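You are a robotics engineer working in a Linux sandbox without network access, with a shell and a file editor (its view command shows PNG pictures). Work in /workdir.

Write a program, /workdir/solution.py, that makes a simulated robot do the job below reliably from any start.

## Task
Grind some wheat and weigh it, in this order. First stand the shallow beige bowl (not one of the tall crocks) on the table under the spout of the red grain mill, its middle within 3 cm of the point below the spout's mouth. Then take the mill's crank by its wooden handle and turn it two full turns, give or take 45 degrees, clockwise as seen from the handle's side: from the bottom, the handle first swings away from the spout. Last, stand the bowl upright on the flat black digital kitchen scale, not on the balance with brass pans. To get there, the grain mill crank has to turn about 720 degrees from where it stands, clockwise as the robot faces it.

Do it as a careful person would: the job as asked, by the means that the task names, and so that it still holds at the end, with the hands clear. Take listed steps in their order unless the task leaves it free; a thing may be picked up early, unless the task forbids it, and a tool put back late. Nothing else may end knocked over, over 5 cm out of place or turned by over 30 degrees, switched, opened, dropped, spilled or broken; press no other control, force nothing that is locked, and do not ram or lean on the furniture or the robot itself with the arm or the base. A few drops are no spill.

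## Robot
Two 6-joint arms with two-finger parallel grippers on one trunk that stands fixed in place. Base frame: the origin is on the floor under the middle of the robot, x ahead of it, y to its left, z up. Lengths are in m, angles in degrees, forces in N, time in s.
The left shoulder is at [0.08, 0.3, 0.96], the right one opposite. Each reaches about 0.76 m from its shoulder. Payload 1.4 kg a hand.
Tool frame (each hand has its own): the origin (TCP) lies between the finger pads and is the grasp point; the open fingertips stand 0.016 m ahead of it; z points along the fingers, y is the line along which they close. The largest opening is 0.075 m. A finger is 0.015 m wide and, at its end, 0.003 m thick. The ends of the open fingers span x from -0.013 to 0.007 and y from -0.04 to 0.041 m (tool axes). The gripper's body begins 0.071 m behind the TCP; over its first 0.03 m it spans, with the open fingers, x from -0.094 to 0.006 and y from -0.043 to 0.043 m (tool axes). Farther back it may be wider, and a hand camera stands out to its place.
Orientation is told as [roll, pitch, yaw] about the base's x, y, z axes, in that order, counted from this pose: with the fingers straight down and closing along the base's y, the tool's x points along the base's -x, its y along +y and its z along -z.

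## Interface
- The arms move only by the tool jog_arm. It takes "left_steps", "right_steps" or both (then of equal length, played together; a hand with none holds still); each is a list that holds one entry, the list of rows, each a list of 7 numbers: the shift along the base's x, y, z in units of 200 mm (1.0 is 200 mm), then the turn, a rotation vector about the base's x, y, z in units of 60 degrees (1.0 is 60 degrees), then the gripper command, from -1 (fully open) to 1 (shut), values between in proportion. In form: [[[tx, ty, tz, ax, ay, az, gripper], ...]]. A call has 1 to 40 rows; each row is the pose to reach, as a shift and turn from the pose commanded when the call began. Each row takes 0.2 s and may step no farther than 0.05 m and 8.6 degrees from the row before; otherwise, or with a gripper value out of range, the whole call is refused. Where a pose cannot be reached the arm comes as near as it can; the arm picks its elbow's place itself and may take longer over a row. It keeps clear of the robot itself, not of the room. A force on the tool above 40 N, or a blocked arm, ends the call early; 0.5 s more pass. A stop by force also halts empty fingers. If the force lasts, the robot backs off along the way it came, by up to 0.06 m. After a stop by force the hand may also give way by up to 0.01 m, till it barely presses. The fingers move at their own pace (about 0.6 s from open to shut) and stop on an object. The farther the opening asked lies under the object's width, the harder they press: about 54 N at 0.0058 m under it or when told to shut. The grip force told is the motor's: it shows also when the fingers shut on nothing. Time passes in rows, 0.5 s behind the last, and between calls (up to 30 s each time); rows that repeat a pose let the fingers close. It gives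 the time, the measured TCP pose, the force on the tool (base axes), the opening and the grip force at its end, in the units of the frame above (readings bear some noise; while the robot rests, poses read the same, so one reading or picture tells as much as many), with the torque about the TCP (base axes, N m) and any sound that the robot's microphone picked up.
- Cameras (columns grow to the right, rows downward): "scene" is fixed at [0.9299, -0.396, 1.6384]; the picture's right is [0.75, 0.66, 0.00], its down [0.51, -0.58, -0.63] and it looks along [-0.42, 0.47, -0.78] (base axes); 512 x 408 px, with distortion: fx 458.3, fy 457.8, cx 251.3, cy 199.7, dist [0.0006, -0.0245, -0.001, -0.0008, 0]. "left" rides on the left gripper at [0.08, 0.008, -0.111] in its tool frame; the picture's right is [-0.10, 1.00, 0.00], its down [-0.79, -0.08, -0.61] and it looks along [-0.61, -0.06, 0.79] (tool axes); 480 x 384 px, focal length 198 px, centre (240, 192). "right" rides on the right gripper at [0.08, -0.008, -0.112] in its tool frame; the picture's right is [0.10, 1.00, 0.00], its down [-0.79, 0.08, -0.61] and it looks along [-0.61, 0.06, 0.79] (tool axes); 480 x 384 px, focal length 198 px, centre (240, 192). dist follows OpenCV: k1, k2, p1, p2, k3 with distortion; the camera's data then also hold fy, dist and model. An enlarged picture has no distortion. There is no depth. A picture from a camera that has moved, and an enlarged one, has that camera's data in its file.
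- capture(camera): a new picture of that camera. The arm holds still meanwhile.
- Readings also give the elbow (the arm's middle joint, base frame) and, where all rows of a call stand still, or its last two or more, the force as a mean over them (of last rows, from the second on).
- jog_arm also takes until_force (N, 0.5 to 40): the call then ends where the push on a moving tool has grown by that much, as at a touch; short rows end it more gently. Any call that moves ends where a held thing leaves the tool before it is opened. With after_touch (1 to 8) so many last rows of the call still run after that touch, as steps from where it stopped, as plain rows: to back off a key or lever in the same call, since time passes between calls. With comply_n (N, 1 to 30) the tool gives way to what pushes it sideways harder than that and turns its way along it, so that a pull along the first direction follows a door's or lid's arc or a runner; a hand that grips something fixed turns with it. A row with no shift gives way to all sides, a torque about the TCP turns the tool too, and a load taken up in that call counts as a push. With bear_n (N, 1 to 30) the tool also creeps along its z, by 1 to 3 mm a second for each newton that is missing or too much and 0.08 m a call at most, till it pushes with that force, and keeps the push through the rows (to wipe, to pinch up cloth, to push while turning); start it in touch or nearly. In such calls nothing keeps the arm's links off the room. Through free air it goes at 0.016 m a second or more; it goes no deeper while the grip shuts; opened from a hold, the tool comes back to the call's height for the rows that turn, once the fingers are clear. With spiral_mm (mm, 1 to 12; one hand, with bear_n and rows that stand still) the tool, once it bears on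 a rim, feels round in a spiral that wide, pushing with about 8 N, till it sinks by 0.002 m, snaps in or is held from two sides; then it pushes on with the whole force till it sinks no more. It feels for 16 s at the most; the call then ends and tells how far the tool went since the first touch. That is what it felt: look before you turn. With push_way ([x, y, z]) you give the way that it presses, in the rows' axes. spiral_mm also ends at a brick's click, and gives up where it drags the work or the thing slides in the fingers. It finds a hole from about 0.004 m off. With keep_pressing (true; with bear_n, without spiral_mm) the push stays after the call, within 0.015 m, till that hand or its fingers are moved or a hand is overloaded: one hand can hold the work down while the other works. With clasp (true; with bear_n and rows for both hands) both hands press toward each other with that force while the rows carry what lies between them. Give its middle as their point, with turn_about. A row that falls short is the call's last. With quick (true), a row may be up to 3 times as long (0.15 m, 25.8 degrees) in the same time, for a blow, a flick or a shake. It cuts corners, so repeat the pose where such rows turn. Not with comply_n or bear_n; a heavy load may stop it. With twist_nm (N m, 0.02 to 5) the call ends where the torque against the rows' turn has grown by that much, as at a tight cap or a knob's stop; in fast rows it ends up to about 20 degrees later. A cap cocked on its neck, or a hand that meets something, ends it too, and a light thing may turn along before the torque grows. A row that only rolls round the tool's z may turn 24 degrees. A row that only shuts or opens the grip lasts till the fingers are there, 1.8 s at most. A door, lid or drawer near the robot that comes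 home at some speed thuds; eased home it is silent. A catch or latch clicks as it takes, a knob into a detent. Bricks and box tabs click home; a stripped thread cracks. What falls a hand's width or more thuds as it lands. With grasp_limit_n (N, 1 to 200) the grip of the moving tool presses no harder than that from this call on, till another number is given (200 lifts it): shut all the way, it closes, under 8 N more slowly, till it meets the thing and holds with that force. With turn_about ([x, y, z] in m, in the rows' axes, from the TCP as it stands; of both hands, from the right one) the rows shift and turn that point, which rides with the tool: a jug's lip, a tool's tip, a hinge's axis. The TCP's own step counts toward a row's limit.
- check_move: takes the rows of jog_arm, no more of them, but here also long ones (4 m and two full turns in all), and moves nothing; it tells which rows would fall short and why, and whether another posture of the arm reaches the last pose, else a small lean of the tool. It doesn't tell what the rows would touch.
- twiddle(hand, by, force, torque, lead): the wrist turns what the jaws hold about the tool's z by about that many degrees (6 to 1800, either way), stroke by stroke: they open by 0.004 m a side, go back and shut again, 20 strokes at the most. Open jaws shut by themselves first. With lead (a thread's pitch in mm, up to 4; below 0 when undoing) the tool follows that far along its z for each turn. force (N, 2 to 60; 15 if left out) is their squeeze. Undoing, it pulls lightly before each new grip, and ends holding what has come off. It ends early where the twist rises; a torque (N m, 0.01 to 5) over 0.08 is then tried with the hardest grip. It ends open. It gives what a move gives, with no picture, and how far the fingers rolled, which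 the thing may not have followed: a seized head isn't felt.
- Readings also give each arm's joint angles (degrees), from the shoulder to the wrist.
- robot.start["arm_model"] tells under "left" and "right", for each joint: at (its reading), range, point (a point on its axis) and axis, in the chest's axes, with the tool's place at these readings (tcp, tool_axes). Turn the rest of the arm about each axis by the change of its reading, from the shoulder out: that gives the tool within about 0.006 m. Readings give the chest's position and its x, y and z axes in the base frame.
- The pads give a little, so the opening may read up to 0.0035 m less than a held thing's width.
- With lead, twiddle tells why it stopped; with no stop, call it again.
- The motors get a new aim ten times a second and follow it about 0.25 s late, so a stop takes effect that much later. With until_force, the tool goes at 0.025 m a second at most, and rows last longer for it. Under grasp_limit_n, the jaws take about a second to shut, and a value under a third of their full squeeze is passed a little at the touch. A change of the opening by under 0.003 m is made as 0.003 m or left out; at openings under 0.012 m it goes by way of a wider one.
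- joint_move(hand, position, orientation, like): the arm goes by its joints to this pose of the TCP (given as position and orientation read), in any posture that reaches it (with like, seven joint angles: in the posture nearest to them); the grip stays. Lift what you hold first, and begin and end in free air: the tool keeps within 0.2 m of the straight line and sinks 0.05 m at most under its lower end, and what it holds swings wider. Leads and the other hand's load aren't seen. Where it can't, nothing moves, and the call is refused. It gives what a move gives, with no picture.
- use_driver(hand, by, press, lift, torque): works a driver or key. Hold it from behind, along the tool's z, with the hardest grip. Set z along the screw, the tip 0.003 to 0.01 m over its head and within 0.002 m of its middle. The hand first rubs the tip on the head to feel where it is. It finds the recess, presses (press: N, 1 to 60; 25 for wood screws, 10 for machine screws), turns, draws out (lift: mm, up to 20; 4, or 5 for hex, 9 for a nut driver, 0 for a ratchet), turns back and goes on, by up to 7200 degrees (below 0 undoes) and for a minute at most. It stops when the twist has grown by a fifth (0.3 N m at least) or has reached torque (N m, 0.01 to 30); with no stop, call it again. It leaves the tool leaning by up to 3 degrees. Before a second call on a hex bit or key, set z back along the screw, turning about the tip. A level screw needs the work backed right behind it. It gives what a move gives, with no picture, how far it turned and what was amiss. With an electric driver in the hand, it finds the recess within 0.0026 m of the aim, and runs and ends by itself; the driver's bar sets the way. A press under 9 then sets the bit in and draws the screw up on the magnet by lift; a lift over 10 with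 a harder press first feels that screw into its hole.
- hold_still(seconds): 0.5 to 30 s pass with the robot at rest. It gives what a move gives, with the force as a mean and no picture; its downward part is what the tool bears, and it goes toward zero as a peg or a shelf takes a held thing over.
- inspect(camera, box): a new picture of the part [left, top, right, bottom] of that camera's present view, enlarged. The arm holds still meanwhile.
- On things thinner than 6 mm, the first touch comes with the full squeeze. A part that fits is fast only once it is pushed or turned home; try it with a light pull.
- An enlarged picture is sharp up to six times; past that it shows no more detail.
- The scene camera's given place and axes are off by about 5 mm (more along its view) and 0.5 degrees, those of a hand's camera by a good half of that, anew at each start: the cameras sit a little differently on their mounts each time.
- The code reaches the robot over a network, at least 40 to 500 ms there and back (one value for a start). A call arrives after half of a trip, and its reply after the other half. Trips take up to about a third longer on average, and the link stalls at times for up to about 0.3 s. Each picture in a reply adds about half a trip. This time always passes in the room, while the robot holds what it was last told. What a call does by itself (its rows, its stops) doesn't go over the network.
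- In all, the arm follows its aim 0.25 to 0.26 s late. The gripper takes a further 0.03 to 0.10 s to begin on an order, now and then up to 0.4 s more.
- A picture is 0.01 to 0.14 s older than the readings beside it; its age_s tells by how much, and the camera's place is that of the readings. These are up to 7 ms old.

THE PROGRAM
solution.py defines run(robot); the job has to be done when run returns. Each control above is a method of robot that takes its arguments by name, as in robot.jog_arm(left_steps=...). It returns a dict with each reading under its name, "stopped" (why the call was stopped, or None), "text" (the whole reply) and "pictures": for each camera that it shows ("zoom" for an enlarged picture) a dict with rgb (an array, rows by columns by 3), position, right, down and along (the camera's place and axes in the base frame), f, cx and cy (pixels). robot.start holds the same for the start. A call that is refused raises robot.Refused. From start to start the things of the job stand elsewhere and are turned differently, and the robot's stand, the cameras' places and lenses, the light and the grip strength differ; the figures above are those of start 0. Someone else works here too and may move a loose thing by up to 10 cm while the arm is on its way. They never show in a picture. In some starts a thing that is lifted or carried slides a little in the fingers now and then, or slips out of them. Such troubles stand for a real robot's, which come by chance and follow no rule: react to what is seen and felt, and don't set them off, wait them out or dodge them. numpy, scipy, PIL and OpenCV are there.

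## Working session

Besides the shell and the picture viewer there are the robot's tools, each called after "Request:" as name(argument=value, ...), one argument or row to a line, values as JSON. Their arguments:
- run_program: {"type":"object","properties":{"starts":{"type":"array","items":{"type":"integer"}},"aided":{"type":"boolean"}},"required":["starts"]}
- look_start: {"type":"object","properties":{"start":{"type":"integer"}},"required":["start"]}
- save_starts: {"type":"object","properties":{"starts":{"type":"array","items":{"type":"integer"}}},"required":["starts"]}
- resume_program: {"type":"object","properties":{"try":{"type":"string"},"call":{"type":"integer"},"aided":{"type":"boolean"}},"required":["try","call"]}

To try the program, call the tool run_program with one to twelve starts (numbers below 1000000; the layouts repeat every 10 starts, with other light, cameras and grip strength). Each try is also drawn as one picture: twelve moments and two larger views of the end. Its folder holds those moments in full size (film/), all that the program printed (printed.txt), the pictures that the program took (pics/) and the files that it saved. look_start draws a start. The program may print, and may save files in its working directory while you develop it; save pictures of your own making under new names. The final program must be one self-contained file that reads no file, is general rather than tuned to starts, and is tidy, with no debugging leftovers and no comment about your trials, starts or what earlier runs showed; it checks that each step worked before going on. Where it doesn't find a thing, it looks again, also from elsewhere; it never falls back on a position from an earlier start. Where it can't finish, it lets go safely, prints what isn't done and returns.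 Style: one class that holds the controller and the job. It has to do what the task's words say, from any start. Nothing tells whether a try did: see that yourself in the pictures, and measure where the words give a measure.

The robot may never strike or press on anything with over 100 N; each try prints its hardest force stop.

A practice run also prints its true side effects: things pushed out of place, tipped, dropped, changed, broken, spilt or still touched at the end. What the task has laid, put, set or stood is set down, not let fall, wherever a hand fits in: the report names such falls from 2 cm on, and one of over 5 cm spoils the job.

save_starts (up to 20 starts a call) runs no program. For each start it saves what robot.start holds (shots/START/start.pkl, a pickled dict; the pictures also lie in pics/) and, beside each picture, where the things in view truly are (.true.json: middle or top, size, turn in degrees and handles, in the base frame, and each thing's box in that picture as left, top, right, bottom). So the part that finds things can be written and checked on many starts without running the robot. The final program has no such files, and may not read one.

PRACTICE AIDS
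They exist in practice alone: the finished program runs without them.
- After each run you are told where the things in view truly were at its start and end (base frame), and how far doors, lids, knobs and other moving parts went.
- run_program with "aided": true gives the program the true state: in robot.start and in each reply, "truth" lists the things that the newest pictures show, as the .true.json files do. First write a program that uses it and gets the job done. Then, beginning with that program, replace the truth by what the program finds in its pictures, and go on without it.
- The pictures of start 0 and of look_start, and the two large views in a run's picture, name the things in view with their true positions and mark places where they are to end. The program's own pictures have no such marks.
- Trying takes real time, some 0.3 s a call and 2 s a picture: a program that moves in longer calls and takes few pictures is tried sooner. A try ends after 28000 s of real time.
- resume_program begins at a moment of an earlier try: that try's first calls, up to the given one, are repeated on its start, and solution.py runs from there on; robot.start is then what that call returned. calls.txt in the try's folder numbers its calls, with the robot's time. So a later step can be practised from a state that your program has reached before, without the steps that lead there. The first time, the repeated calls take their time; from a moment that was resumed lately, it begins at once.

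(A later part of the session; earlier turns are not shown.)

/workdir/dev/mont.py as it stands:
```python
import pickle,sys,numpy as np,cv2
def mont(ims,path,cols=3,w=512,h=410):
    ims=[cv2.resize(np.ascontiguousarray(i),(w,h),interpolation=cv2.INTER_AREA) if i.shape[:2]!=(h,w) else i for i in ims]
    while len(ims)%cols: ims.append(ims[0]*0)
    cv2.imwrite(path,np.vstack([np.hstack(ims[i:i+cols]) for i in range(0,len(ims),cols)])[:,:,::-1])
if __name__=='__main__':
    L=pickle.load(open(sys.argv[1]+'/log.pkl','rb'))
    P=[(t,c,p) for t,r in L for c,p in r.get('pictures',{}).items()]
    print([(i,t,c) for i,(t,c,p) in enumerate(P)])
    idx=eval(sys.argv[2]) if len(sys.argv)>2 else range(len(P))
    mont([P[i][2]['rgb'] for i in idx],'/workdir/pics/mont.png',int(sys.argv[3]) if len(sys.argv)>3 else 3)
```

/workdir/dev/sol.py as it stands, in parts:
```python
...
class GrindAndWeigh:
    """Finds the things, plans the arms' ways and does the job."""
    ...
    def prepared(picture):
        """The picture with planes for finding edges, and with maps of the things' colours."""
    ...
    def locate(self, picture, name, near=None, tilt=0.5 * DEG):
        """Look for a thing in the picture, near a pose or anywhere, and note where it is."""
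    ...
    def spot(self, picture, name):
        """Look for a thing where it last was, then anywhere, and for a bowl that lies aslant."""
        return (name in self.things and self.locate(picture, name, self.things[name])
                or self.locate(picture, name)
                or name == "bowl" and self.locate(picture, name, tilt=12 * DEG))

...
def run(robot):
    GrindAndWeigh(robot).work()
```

```bash
cd /workdir; ls runs/027_start119/pics | head -80 | tr '\n' ' '; echo; cat runs/027_start119/calls.txt | tr '\n' ';' | cut -c1-5000; echo; cat dev/replay.py; ls shots/9 shots/9/pics; cat shots/9/pics/*scene*.true.json | head -c 2500
```

```text
000_left.json 000_left.png 000_right.json 000_right.png 000_scene.json 000_scene.png 001_scene.json 001_scene.png 002_scene.json 002_scene.png 003_scene.json 003_scene.png 014_scene.json 014_scene.png 015_right.json 015_right.png 020_right.json 020_right.png 036_scene.json 036_scene.png 046_scene.json 046_scene.png 056_scene.json 056_scene.png 064_scene.json 064_scene.png 065_left.json 065_left.png 075_left.json 075_left.png 078_scene.json 078_scene.png 079_left.json 079_left.png 091_left.json 091_left.png 093_scene.json 093_scene.png 094_left.json 094_left.png 105_left.json 105_left.png 109_scene.json 109_scene.png 110_left.json 110_left.png 121_left.json 121_left.png 125_scene.json 125_scene.png 126_left.json 126_left.png 138_left.json 138_left.png 140_scene.json 140_scene.png 141_left.json 141_left.png 149_left.json 149_left.png 153_scene.json 153_scene.png 154_left.json 154_left.png 163_left.json 163_left.png 167_scene.json 167_scene.png 168_left.json 168_left.png 179_left.json 179_left.png 180_scene.json 180_scene.png 191_scene.json 191_scene.png 192_right.json 192_right.png 207_scene.json 207_scene.png 
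1 0.1 s capture;2 1.4 s capture;3 2.1 s capture;4 8.9 s jog_arm;5 14.3 s jog_arm;6 18.5 s jog_arm;7 19.6 s jog_arm;8 25.0 s jog_arm;9 27.5 s jog_arm;10 27.6 s capture;11 27.8 s capture;12 29.0 s jog_arm;13 29.9 s jog_arm;14 31.7 s jog_arm;15 32.5 s jog_arm;16 32.6 s capture;17 34.3 s jog_arm;18 35.6 s jog_arm;19 37.4 s jog_arm;20 38.3 s jog_arm;21 39.1 s jog_arm;22 39.9 s jog_arm;23 43.1 s jog_arm;24 44.0 s jog_arm;25 48.0 s jog_arm;26 52.2 s jog_arm;27 53.1 s jog_arm;28 53.2 s capture;29 55.8 s jog_arm;30 56.6 s jog_arm;31 57.5 s jog_arm;32 60.3 s jog_arm;33 63.3 s jog_arm;34 66.9 s jog_arm;35 67.7 s jog_arm;36 67.8 s capture;37 69.6 s jog_arm;38 72.0 s jog_arm;39 77.5 s jog_arm;40 82.9 s jog_arm;41 88.3 s jog_arm;42 92.1 s jog_arm;43 92.2 s capture;44 98.6 s jog_arm;45 104.0 s jog_arm;46 109.4 s jog_arm;47 111.0 s jog_arm;48 111.2 s capture;49 111.4 s capture;50 113.8 s jog_arm;51 115.6 s jog_arm;52 116.8 s jog_arm;53 118.9 s jog_arm;54 119.7 s jog_arm;55 120.5 s jog_arm;56 121.7 s jog_arm;57 124.0 s jog_arm;58 124.1 s capture;59 130.1 s jog_arm;60 130.2 s capture;61 130.4 s capture;62 132.8 s jog_arm;63 133.8 s jog_arm;64 136.0 s jog_arm;65 136.9 s jog_arm;66 138.1 s jog_arm;67 142.0 s jog_arm;68 142.8 s jog_arm;69 144.0 s jog_arm;70 145.8 s jog_arm;71 146.1 s capture;72 150.1 s jog_arm;73 150.2 s capture;74 150.4 s capture;75 152.7 s jog_arm;76 153.5 s jog_arm;77 155.5 s jog_arm;78 156.3 s jog_arm;79 157.6 s jog_arm;80 159.3 s jog_arm;81 160.1 s jog_arm;82 161.3 s jog_arm;83 163.1 s jog_arm;84 163.3 s capture;85 171.3 s jog_arm;86 174.3 s jog_arm;87 174.4 s capture;88 174.7 s capture;89 179.5 s jog_arm;90 181.5 s jog_arm;91 182.7 s jog_arm;92 188.2 s jog_arm;93 189.0 s jog_arm;94 190.9 s jog_arm;95 191.7 s jog_arm;96 192.9 s jog_arm;97 194.7 s jog_arm;98 194.9 s capture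;99 204.8 s jog_arm;100 207.0 s jog_arm;101 207.1 s capture;102 207.3 s capture;103 209.8 s jog_arm;104 211.7 s jog_arm;105 212.5 s jog_arm;106 213.7 s jog_arm;107 219.2 s jog_arm;108 221.4 s jog_arm;109 222.4 s jog_arm;110 223.2 s jog_arm;111 224.4 s jog_arm;112 226.2 s jog_arm;113 226.4 s capture;114 230.6 s jog_arm;115 230.8 s capture;116 230.9 s capture;117 233.3 s jog_arm;118 235.4 s jog_arm;119 236.6 s jog_arm;120 238.0 s jog_arm;121 238.9 s jog_arm;122 240.5 s jog_arm;123 242.5 s jog_arm;124 242.6 s capture;125 250.7 s jog_arm;126 254.1 s jog_arm;127 254.2 s capture;128 254.4 s capture;129 259.5 s jog_arm;130 261.3 s jog_arm;131 262.5 s jog_arm;132 265.7 s jog_arm;133 266.6 s jog_arm;134 267.8 s jog_arm;135 269.6 s jog_arm;136 269.7 s capture;137 280.1 s jog_arm;138 282.1 s jog_arm;139 282.2 s capture;140 282.4 s capture;141 284.9 s jog_arm;142 286.9 s jog_arm;143 287.8 s jog_arm;144 289.0 s jog_arm;145 294.5 s jog_arm;146 295.3 s jog_arm;147 296.1 s jog_arm;148 297.8 s jog_arm;149 299.6 s jog_arm;150 299.7 s capture;151 301.6 s capture;152 308.2 s jog_arm;153 313.6 s jog_arm;154 319.1 s jog_arm;155 322.9 s jog_arm;156 328.4 s jog_arm;157 333.8 s jog_arm;158 339.2 s jog_arm;159 342.2 s jog_arm;160 342.3 s capture;161 342.5 s capture;162 344.1 s jog_arm;163 344.9 s jog_arm;164 347.4 s jog_arm;165 348.6 s jog_arm;166 350.9 s jog_arm;167 351.7 s jog_arm;168 352.5 s jog_arm;169 357.6 s jog_arm;170 358.4 s jog_arm;171 359.2 s jog_arm;172 360.0 s jog_arm;173 364.6 s jog_arm;174 365.5 s jog_arm;175 365.6 s capture;176 367.7 s jog_arm;177 368.5 s jog_arm;178 368.6 s capture;179 369.9 s jog_arm;180 372.4 s jog_arm;181 377.9 s jog_arm;182 383.3 s jog_arm;183 386.9 s jog_arm;184 387.0 s capture;

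# rebuild the job's state at a logged picture
import sys,pickle,types,time
from sol import *
from mont import mont
np.set_printoptions(suppress=True,linewidth=200,precision=3)
MM=np.array([1e3]*3+[1/DEG]*4)
_c={}
def log(run):
    if run not in _c: _c[run]=pickle.load(open(f'/workdir/runs/{run}/log.pkl','rb'))
    return _c[run]
def at(run,k):
    e=log(run)[k];j=GrindAndWeigh(types.SimpleNamespace(start=e['reading']));j.things=dict(e['things']);j.error=dict(e['error']);j.opening=dict(e['opening']);j.crank_angle=e['crank']
    p=j.prepared(e['pic']);cam=e['camera']
    if cam!='scene': p['gripper']=j.gripper_mask(p,cam,j.whereabouts(cam))
    return j,p,e
def draw(j,p,im,name,T,col,S=1,ang=0):
    pts,px,n,m,share=j.outline(p,name,T,ang)
    if len(px)==0: return
    d,st=j.find_edges(p,px,n,2)
    for u,ok in zip(px,(abs(d)<1.3)&(st>0.045)): cv2.circle(im,tuple(((u+0.5)*S-0.5).round().astype(int)),1,col if ok or col!=(0,255,0) else (255,0,255),-1)
def show(run,k,S=2,refit=False,name=None):
    j,p,e=at(run,k);im=cv2.resize(p['rgb'],None,fx=S,fy=S,interpolation=cv2.INTER_CUBIC)
    if 'gripper' in p: im[cv2.resize(cv2.morphologyEx(p['gripper'],cv2.MORPH_GRADIENT,np.ones((2,2))),None,fx=S,fy=S)>.5]=(255,255,0)
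    if 'fit' in e or name:
        if refit: name=name or e['fit'][0];m,st=j.measure(p,name,float(__import__("os").environ["REFIT"]));print(run,k,name,round(m,2),(st*MM).round(1))
        else: name,m,st=e['fit']
        draw(j,p,im,name,j.things[name],(0,128,255),S,j.crank_angle);draw(j,p,im,name,stepped(j.things[name],st,p['position']),(0,255,0),S,j.crank_angle+st[6])
    for n,T in e.get('found',{}).items(): draw(j,p,im,n,T,(0,255,0),S,j.crank_angle)
    cv2.putText(im,f'{run} {k}',(5,25),0,.8,(255,255,255),2);return im
if __name__=='__main__':
    items=[(r,k) for r,ks in zip(sys.argv[1::2],sys.argv[2::2]) for k in eval(ks)]
    import os
    ims=[show(r,k,refit='REFIT' in os.environ) for r,k in items];n=2 if len(ims)<=4 else 3;w=900 if n==2 else 640
    mont(ims,'../pics/mont.png',n,w,w*4//5)
shots/9:
pics
start.pkl

shots/9/pics:
000_left.json
000_left.png
000_left.true.json
000_right.json
000_right.png
000_right.true.json
000_scene.json
000_scene.png
000_scene.true.json
{"time_s": 0.0, "things": [{"name": "flour bowl", "centre": [0.823, -0.273, 0.871], "size": [0.15, 0.15, 0.061], "yaw": -8.0, "tilt": 0, "foot_top_z": [0.84, 0.901], "box": [103, 238, 173, 298]}, {"name": "grain mill catching spot", "top": [0.739, -0.124, 0.84], "size": [0.12, 0.12], "yaw": -135.0}, {"name": "grain mill crank", "centre": [0.696, 0.096, 0.952], "handles": [[0.682, 0.11, 0.92]], "moves": "turns", "axis": [0.71, -0.71, 0.0], "pivot": [0.72, 0.072, 1.04], "now": -0.0, "shut_open": [0.0, 360.0], "box": [302, 258, 338, 306]}, {"name": "kitchen scale pan", "top": [0.489, -0.305, 0.858], "size": [0.146, 0.14], "yaw": 45.0}, {"name": "kitchen scale", "centre": [0.502, -0.318, 0.849], "size": [0.17, 0.22, 0.018], "yaw": 45.0, "tilt": 0, "foot_top_z": [0.84, 0.858], "box": [170, 166, 259, 217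]}, {"name": "kitchen scale tare button", "centre": [0.602, -0.34, 0.859], "handles": [[0.602, -0.34, 0.861]], "moves": "slides", "axis": [0.0, 0.0, -1.0], "now": -0.0, "shut_open": [0.0, 0.002], "box": [179, 204, 186, 210]}, {"name": "left balance tray", "centre": [0.435, -0.583, 0.958], "moves": "turns", "axis": [0.71, -0.71, 0.0], "pivot": [0.435, -0.583, 0.92], "now": 0.0, "shut_open": [-12.0, 12.0], "box": [113, 87, 186, 128]}, {"name": "utensil drawer", "centre": [0.631, -0.339, 0.712], "handles": [[0.503, -0.21, 0.734]], "moves": "slides", "axis": [-0.71, 0.71, 0.0], "now": 0.0, "shut_open": [0.0, 0.319]}, {"name": "kitchen balance", "centre": [0.346, -0.672, 0.92], "size": [0.38, 0.12, 0.16], "yaw": -135.0, "tilt": 0, "foot_top_z": [0.84, 1.0], "box": [131, 72, 177, 158]}, {"name": "balance beam", "centre": [0.346, -0.672, 0.921], "moves": "turns", "axis": [0.71, -0.71, 0.0], "pivot": [0.346, -0.672, 0.92], "now": -0.0, "shut_open": [-9.0, 9.0], "box": [146, 73, 155, 87]}]}
```

```bash
cd /workdir/dev; cat ../runs/027_start119/pics/064_scene.json; echo; cat > spout.py <<'EOF'
# usage: spout.py RUN endx endy : bowl's place in each scene picture, against the true goal
import sys,glob,json,pickle,types
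from PIL import Image
from sol import *
def load(f):
    d=json.load(open(f[:-4]+'.json'));d=d.get('camera',d) if isinstance(d.get('camera',None),dict) else d
    p={k:(np.array(v) if isinstance(v,list) else v) for k,v in d.items()};p['rgb']=np.array(Image.open(f).convert('RGB'));return p
def go(run,end):
    s=int(run.split('start')[1]);lay=s%10
    true={t['name']:t for n in ('scene','left','right') for t in json.load(open(f'/workdir/shots/{lay}/pics/000_{n}.true.json'))['things']}
    for k in range(lay,80,10):
        for n in ('scene','left','right'):
            for t in json.load(open(f'/workdir/shots/{k}/pics/000_{n}.true.json'))['things']: true.setdefault(t['name'],t)
    goal=np.array(true['grain mill catching spot']['top'][:2]);pan=np.array(true['kitchen scale pan']['top'][:2])
    j=GrindAndWeigh(types.SimpleNamespace(start=pickle.load(open(f'/workdir/shots/{lay}/start.pkl','rb'))))
    j.hidden=lambda p,pts,px: np.zeros(len(pts),bool)
    files=sorted(glob.glob(f'/workdir/runs/{run}/pics/*_scene.png'));seen=[]
    for f in files:
        p=j.prepared(load(f))
        if 'mill' not in j.things and not j.locate(p,'mill'): continue
        p['position']=p['position']+j.scene_shift
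        if j.spot(p,'bowl'): seen.append((f.split('/')[-1][:3],j.things['bowl'][:3,3].copy()))
        if 'scale' not in j.things: j.spot(p,'scale')
    off=np.array(end)-seen[-1][1][:2]
    print(run,'camera offset mm',(off*1e3).round(0),'end to pan mm',round(1e3*np.linalg.norm(np.array(end)-pan)))
    print('   to spout mm:',' '.join(f'{n}:{1e3*np.linalg.norm(b[:2]+off-goal):.0f}' for n,b in seen))
    print('   hand pics:',' '.join(f.split('/')[-1][:5] for f in sorted(glob.glob(f'/workdir/runs/{run}/pics/*[t].png'))))
a=sys.argv[1:]
for r,x,y in zip(a[::3],a[1::3],a[2::3]): go(r,(float(x),float(y)))
EOF
export OMP_NUM_THREADS=1; python spout.py 027_start119 .485 -.301 027_start114 .533 -.330 027_start111 .609 .042 027_start113 .536 -.263 027_start115 .408 -.557
```

```text
{"position": [0.4045, -1.044, 1.892], "right": [0.9862, -0.1656, 0.0], "down": [-0.1184, -0.7049, -0.6993], "along": [0.1158, 0.6897, -0.7148], "f": 558.3, "cx": 251.3, "cy": 199.7, "fy": 557.6, "dist": [0.0006, -0.0245, -0.001, -0.0008, 0], "model": "radial", "age_s": 0.112}
027_start119 camera offset mm [ 5. -6.] end to pan mm 6
   to spout mm: 000:174 001:174 002:174 003:174 014:174 036:11 056:5 064:5 078:5 093:5 109:5 125:5 140:5 153:5 167:5 180:5 191:5 207:304 210:311 216:310
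   hand pics: 000_l 000_r 015_r 020_r 065_l 075_l 079_l 091_l 094_l 105_l 110_l 121_l 126_l 138_l 141_l 149_l 154_l 163_l 168_l 179_l 192_r
027_start114 camera offset mm [ 6. -3.] end to pan mm 12
   to spout mm: 000:251 001:251 002:251 003:251 017:251 054:7 061:7 079:6 094:6 110:6 123:6 134:6 146:235 149:242 156:242
   hand pics: 000_l 000_r 018_r 022_r 062_l 074_l 080_l 090_l 095_l 106_l 111_l 122_l 135_r
027_start111 camera offset mm [ 0. -0.] end to pan mm 13
   to spout mm: 000:85 001:85 002:85 003:85 014:85 028:14 038:20 046:20 063:5 072:7 079:7 094:7 110:7 127:7 150:7 161:7 167:7 179:291 182:297 190:297
   hand pics: 000_l 000_r 015_l 047_l 080_l 089_l 095_l 105_l 111_l 122_l 128_l 145_l 151_l 160_l 168_l
027_start113 camera offset mm [-10.  -9.] end to pan mm 10
   to spout mm: 000:71 001:71 002:70 003:70 014:70 032:14 042:12 050:13 085:12 114:12 126:13 143:240 146:234 154:229 160:229 174:258 185:243
   hand pics: 000_l 000_r 015_r 051_l 064_l 069_l 081_l 086_l 097_l 102_l 113_l 127_r 161_r
027_start115 camera offset mm [ 1. -3.] end to pan mm 19
   to spout mm: 000:239 001:239 002:239 003:239 018:239 033:12 044:4 052:6 059:6 079:6 094:6 111:6 124:6 135:6 146:334 149:303 154:299
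   hand pics: 000_l 000_r 019_r 060_l 072_l 080_l 090_l 095_l 106_l 112_l 123_l 136_r
```

```bash
cd /workdir/dev; python - <<'EOF'
from PIL import Image
import numpy as np,cv2
from mont import mont
ims=[]
for n in '065 075 079 091 094 105 110 121 126 138 141 149 154 163 168 179'.split():
    im=np.array(Image.open(f'../runs/027_start119/pics/{n}_left.png').convert('RGB'));cv2.putText(im,n,(5,25),0,.8,(255,255,255),2);ims.append(im)
mont(ims,'../pics/mont.png',4,400,320)
EOF
```

```text
(no output)
```

View /workdir/pics/mont.png

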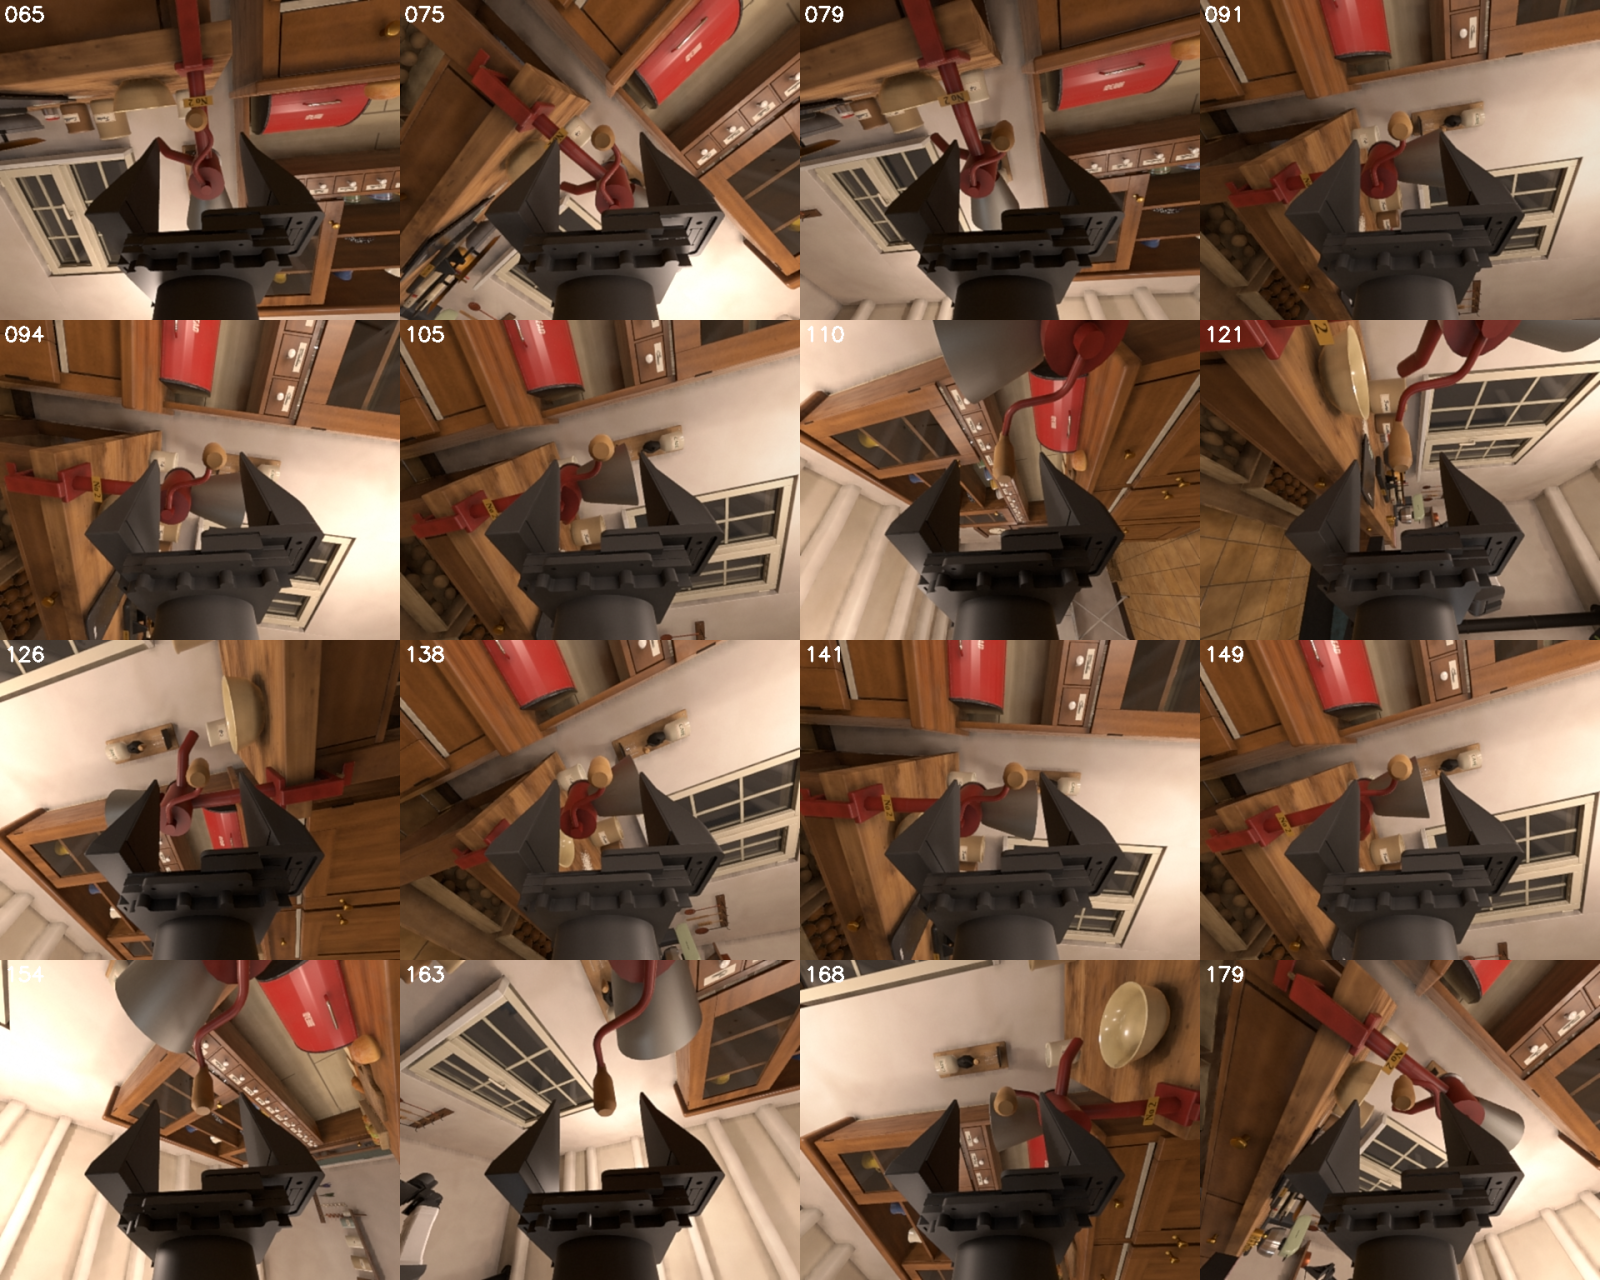

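Request:
run_program(
  starts=[110,112,116,117,118],
)

```text
start 110: the program ran to its end; ended at 396 s after 160 calls; force stops 0; side effects: none; picture: runs/028_start110/film.png
truly, at the start (base frame, m): flour bowl middle [0.735, 0.114, 0.871], turned 109.0 degrees; grain mill catching spot top [0.71, 0.185, 0.84], turned -90.0 degrees; grain mill crank middle [0.524, 0.31, 0.952], turned to -0.0 degrees (shut 0.0, open 360.0); kitchen scale pan top [0.676, -0.12, 0.858], turned 90.0 degrees; kitchen scale middle [0.694, -0.12, 0.849], turned 90.0 degrees; left balance tray middle [0.82, -0.355, 0.958], turned to 0.0 degrees (shut -12.0, open 12.0); kitchen scale tare button middle [0.78, -0.065, 0.859], slid to -0.0 (shut 0.0, open 0.002)
truly, at the end (base frame, m): flour bowl middle [0.662, -0.12, 0.889], turned 109.0 degrees; grain mill catching spot top [0.71, 0.185, 0.84], turned -90.0 degrees; grain mill crank middle [0.524, 0.318, 0.953], turned to 725.4 degrees (shut 0.0, open 360.0); kitchen scale pan top [0.676, -0.12, 0.858], turned 90.0 degrees
truly, parts that move: grain mill crank turns from 0 (shut) to 360 (open) degrees: -0 at the start, -0 to 725.4 on the way, 725.4 at the end; left balance tray turns from -12 (shut) to 12 (open) degrees: 0 at the start, 0 to 0 on the way, 0 at the end; kitchen scale tare button slides from 0 (shut) to 2 (open) mm: -0 at the start, -0 to -0 on the way, -0 at the end; utensil drawer slides from 0 (shut) to 319 (open) mm: 0 at the start, 0 to 0 on the way, 0 at the end; balance beam turns from -9 (shut) to 9 (open) degrees: -0 at the start, -0 to -0 on the way, -0 at the end
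The wheat is ground and the bowl stands on the scale.

start 112: the program ran to its end; ended at 508 s after 194 calls; force stops 0; side effects: none; picture: runs/028_start112/film.png
truly, at the start (base frame, m): flour bowl middle [0.762, -0.084, 0.871], turned -42.0 degrees; grain mill catching spot top [0.51, -0.015, 0.84], turned -90.0 degrees; grain mill crank middle [0.324, 0.11, 0.952], turned to -0.0 degrees (shut 0.0, open 360.0); kitchen scale pan top [0.593, -0.32, 0.858], turned 90.0 degrees; kitchen scale middle [0.611, -0.32, 0.849], turned 90.0 degrees; utensil drawer middle [0.586, -0.243, 0.712], slid to 0.0 (shut 0.0, open 0.319); kitchen scale tare button middle [0.697, -0.265, 0.859], slid to -0.0 (shut 0.0, open 0.002); left balance tray middle [0.62, -0.555, 0.958], turned to 0.0 degrees (shut -12.0, open 12.0); bread roll middle [0.636, 0.65, 0.923]; kitchen balance middle [0.62, -0.68, 0.92], turned -90.0 degrees; balance beam middle [0.62, -0.68, 0.921], turned to -0.0 degrees (shut -9.0, open 9.0); napkin drawer middle [0.743, 0.563, 0.77], slid to -0.0 (shut 0.0, open 0.319)
truly, at the end (base frame, m): flour bowl middle [0.586, -0.309, 0.889], turned -46.0 degrees; grain mill catching spot top [0.51, -0.015, 0.84], turned -90.0 degrees; grain mill crank middle [0.324, 0.106, 0.952], turned to 717.5 degrees (shut 0.0, open 360.0); kitchen scale pan top [0.593, -0.32, 0.858], turned 90.0 degrees
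truly, parts that move: grain mill crank turns from 0 (shut) to 360 (open) degrees: -0 at the start, -1.1 to 717.5 on the way, 717.5 at the end; utensil drawer slides from 0 (shut) to 319 (open) mm: 0 at the start, 0 to 0 on the way, 0 at the end; kitchen scale tare button slides from 0 (shut) to 2 (open) mm: -0 at the start, -0 to -0 on the way, -0 at the end; left balance tray turns from -12 (shut) to 12 (open) degrees: 0 at the start, 0 to 0 on the way, 0 at the end; balance beam turns from -9 (shut) to 9 (open) degrees: -0 at the start, -0 to -0 on the way, -0 at the end; napkin drawer slides from 0 (shut) to 319 (open) mm: -0 at the start, -0 to -0 on the way, -0 at the end
The wheat is ground and the bowl stands on the scale.

start 116: the program ran to its end; ended at 338 s after 132 calls; force stops 0; side effects: none; picture: runs/028_start116/film.png
truly, at the start (base frame, m): flour bowl middle [0.764, -0.38, 0.871], turned -117.0 degrees; grain mill catching spot top [0.704, -0.159, 0.84], turned -135.0 degrees; grain mill crank middle [0.66, 0.061, 0.952], turned to -0.0 degrees (shut 0.0, open 360.0); kitchen scale pan top [0.522, -0.409, 0.858], turned 45.0 degrees; left balance tray middle [0.399, -0.619, 0.958], turned to 0.0 degrees (shut -12.0, open 12.0); balance beam middle [0.311, -0.707, 0.921], turned to -0.0 degrees (shut -9.0, open 9.0); kitchen balance middle [0.311, -0.707, 0.92], turned -135.0 degrees; right balance tray middle [0.223, -0.796, 0.958], turned to 0.0 degrees (shut -12.0, open 12.0); kitchen scale middle [0.534, -0.422, 0.849], turned 45.0 degrees; half kilo weight middle [0.028, -0.792, 0.87], turned -135.0 degrees; kitchen scale tare button middle [0.634, -0.443, 0.859], slid to -0.0 (shut 0.0, open 0.002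)
truly, at the end (base frame, m): flour bowl middle [0.516, -0.41, 0.889], turned 179.0 degrees; grain mill catching spot top [0.704, -0.159, 0.84], turned -135.0 degrees; grain mill crank middle [0.659, 0.06, 0.952], turned to 718.9 degrees (shut 0.0, open 360.0); kitchen scale pan top [0.522, -0.409, 0.858], turned 45.0 degrees; right balance tray middle [0.223, -0.796, 0.958], turned to 0.0 degrees (shut -12.0, open 12.0); balance beam middle [0.311, -0.707, 0.921], turned to -0.0 degrees (shut -9.0, open 9.0); left balance tray middle [0.399, -0.619, 0.958], turned to 0.0 degrees (shut -12.0, open 12.0); half kilo weight middle [0.028, -0.792, 0.87], turned -135.0 degrees; kitchen balance middle [0.311, -0.707, 0.92], turned -135.0 degrees; two hundred gram weight middle [-0.018, -0.838, 0.862], turned -135.0 degrees; two hundred gram weight middle [-0.057, -0.877, 0.862], turned -135.0 degrees
truly, parts that move: grain mill crank turns from 0 (shut) to 360 (open) degrees: -0 at the start, -0 to 718.9 on the way, 718.9 at the end; left balance tray turns from -12 (shut) to 12 (open) degrees: 0 at the start, 0 to 0 on the way, 0 at the end; balance beam turns from -9 (shut) to 9 (open) degrees: -0 at the start, -0 to -0 on the way, -0 at the end; right balance tray turns from -12 (shut) to 12 (open) degrees: 0 at the start, 0 to 0 on the way, 0 at the end; kitchen scale tare button slides from 0 (shut) to 2 (open) mm: -0 at the start, -0 to -0 on the way, -0 at the end; utensil drawer slides from 0 (shut) to 319 (open) mm: 0 at the start, 0 to 0 on the way, 0 at the end
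The wheat is ground and the bowl stands on the scale.

start 117: the program ran to its end; ended at 322 s after 123 calls; force stops 0; side effects: none; picture: runs/028_start117/film.png
truly, at the start (base frame, m): flour bowl middle [0.754, -0.372, 0.871], turned -147.0 degrees; grain mill catching spot top [0.668, -0.194, 0.84], turned -135.0 degrees; grain mill crank middle [0.625, 0.026, 0.952], turned to -0.0 degrees (shut 0.0, open 360.0); kitchen scale pan top [0.434, -0.392, 0.858], turned 45.0 degrees; kitchen scale middle [0.447, -0.404, 0.849], turned 45.0 degrees; kitchen scale tare button middle [0.547, -0.426, 0.859], slid to -0.0 (shut 0.0, open 0.002); utensil drawer middle [0.561, -0.41, 0.712], slid to 0.0 (shut 0.0, open 0.319); left balance tray middle [0.364, -0.654, 0.958], turned to 0.0 degrees (shut -12.0, open 12.0)
truly, at the end (base frame, m): flour bowl middle [0.437, -0.391, 0.889], turned -160.0 degrees; grain mill catching spot top [0.668, -0.194, 0.84], turned -135.0 degrees; grain mill crank middle [0.632, 0.032, 0.953], turned to 726.2 degrees (shut 0.0, open 360.0); kitchen scale pan top [0.434, -0.392, 0.858], turned 45.0 degrees; balance beam middle [0.276, -0.742, 0.921], turned to -0.0 degrees (shut -9.0, open 9.0); left balance tray middle [0.364, -0.654, 0.958], turned to 0.0 degrees (shut -12.0, open 12.0); right balance tray middle [0.187, -0.831, 0.958], turned to 0.0 degrees (shut -12.0, open 12.0); kitchen balance middle [0.276, -0.742, 0.92], turned -135.0 degrees; half kilo weight middle [-0.007, -0.827, 0.87], turned -135.0 degrees; two hundred gram weight middle [-0.053, -0.873, 0.862], turned -135.0 degrees
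truly, parts that move: grain mill crank turns from 0 (shut) to 360 (open) degrees: -0 at the start, -0.1 to 726.2 on the way, 726.2 at the end; kitchen scale tare button slides from 0 (shut) to 2 (open) mm: -0 at the start, -0 to -0 on the way, -0 at the end; utensil drawer slides from 0 (shut) to 319 (open) mm: 0 at the start, 0 to 0 on the way, 0 at the end; left balance tray turns from -12 (shut) to 12 (open) degrees: 0 at the start, 0 to 0 on the way, 0 at the end; soap drawer slides from 0 (shut) to 190 (open) mm: 0 at the start, 0 to 0 on the way, 0 at the end; right balance tray turns from -12 (shut) to 12 (open) degrees: 0 at the start, 0 to 0 on the way, 0 at the end; balance beam turns from -9 (shut) to 9 (open) degrees: -0 at the start, -0 to -0 on the way, -0 at the end
The wheat is ground and the bowl stands on the scale.

start 118: the program ran to its end; ended at 392 s after 171 calls; force stops 0; side effects: none; picture: runs/028_start118/film.png
truly, at the start (base frame, m): flour bowl middle [0.767, 0.143, 0.871], turned 175.0 degrees; grain mill catching spot top [0.71, 0.185, 0.84], turned -90.0 degrees; grain mill crank middle [0.524, 0.31, 0.952], turned to -0.0 degrees (shut 0.0, open 360.0); kitchen scale pan top [0.648, -0.12, 0.858], turned 90.0 degrees; kitchen scale middle [0.666, -0.12, 0.849], turned 90.0 degrees; kitchen scale tare button middle [0.752, -0.065, 0.859], slid to -0.0 (shut 0.0, open 0.002); left balance tray middle [0.82, -0.355, 0.958], turned to 0.0 degrees (shut -12.0, open 12.0)
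truly, at the end (base frame, m): flour bowl middle [0.638, -0.13, 0.889], turned 163.0 degrees; grain mill catching spot top [0.71, 0.185, 0.84], turned -90.0 degrees; grain mill crank middle [0.524, 0.306, 0.952], turned to 717.2 degrees (shut 0.0, open 360.0); kitchen scale pan top [0.647, -0.134, 0.858], turned 90.0 degrees
truly, parts that move: grain mill crank turns from 0 (shut) to 360 (open) degrees: -0 at the start, -0.1 to 717.2 on the way, 717.2 at the end; kitchen scale tare button slides from 0 (shut) to 2 (open) mm: -0 at the start, -0 to -0 on the way, -0 at the end; left balance tray turns from -12 (shut) to 12 (open) degrees: 0 at the start, 0 to 0 on the way, 0 at the end; utensil drawer slides from 0 (shut) to 319 (open) mm: 0 at the start, 0 to 0 on the way, 0 at the end; balance beam turns from -9 (shut) to 9 (open) degrees: -0 at the start, -0 to -0 on the way, -0 at the end
The wheat is ground and the bowl stands on the scale.
```

```bash
cd /workdir/dev; export OMP_NUM_THREADS=1; python spout.py 028_start110 .662 -.12 028_start112 .586 -.309 028_start116 .516 -.41 028_start117 .437 -.391 028_start118 .638 -.13
```

```text
028_start110 camera offset mm [ 18. -22.] end to pan mm 14
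   to spout mm: 000:96 001:96 002:96 003:96 015:96 036:24 048:29 055:29 074:29 089:29 104:29 120:29 133:29 140:29 161:148 168:148 180:313 183:317 191:309
   hand pics: 000_l 000_r 016_l 056_l 067_l 075_l 085_l 090_l 099_l 105_l 115_l 121_l 132_l 141_l 169_r
028_start112 camera offset mm [-1. -5.] end to pan mm 13
   to spout mm: 000:263 001:263 002:263 003:263 014:263 039:3 049:8 059:8 078:8 096:8 111:8 128:8 146:8 165:8 181:8 196:8 209:8 219:296 222:304 228:304
   hand pics: 000_l 000_r 015_r 060_l 070_l 079_l 089_l 097_l 106_l 112_l 123_l 129_l 139_l 147_l 159_l 166_l 175_l 182_l 195_l 210_r
028_start116 camera offset mm [-3.  5.] end to pan mm 6
   to spout mm: 000:230 001:230 002:230 003:230 018:230 041:11 051:10 059:10 075:10 097:10 115:10 128:10 139:10 153:333 156:320 163:314
   hand pics: 000_l 000_r 019_r 060_l 071_l 076_l 093_l 098_l 110_l 116_l 127_l 140_r
028_start117 camera offset mm [-7.  4.] end to pan mm 3
   to spout mm: 000:194 001:194 002:194 003:194 014:194 035:19 045:16 054:16 072:16 089:16 104:16 117:16 128:16 142:307 145:306 152:304
   hand pics: 000_l 000_r 015_r 055_l 066_l 073_l 085_l 090_l 100_l 105_l 116_l 129_r
028_start118 camera offset mm [2. 4.] end to pan mm 14
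   to spout mm: 000:74 001:74 002:75 003:74 014:74 032:8 042:9 054:13 061:13 079:13 094:13 108:13 126:13 138:13 142:13 157:301 160:304 169:302 176:302 189:325 192:326 201:323
   hand pics: 000_l 000_r 015_l 062_l 073_l 080_l 090_l 095_l 104_l 109_l 119_l 127_l 137_l 143_l 177_l
```

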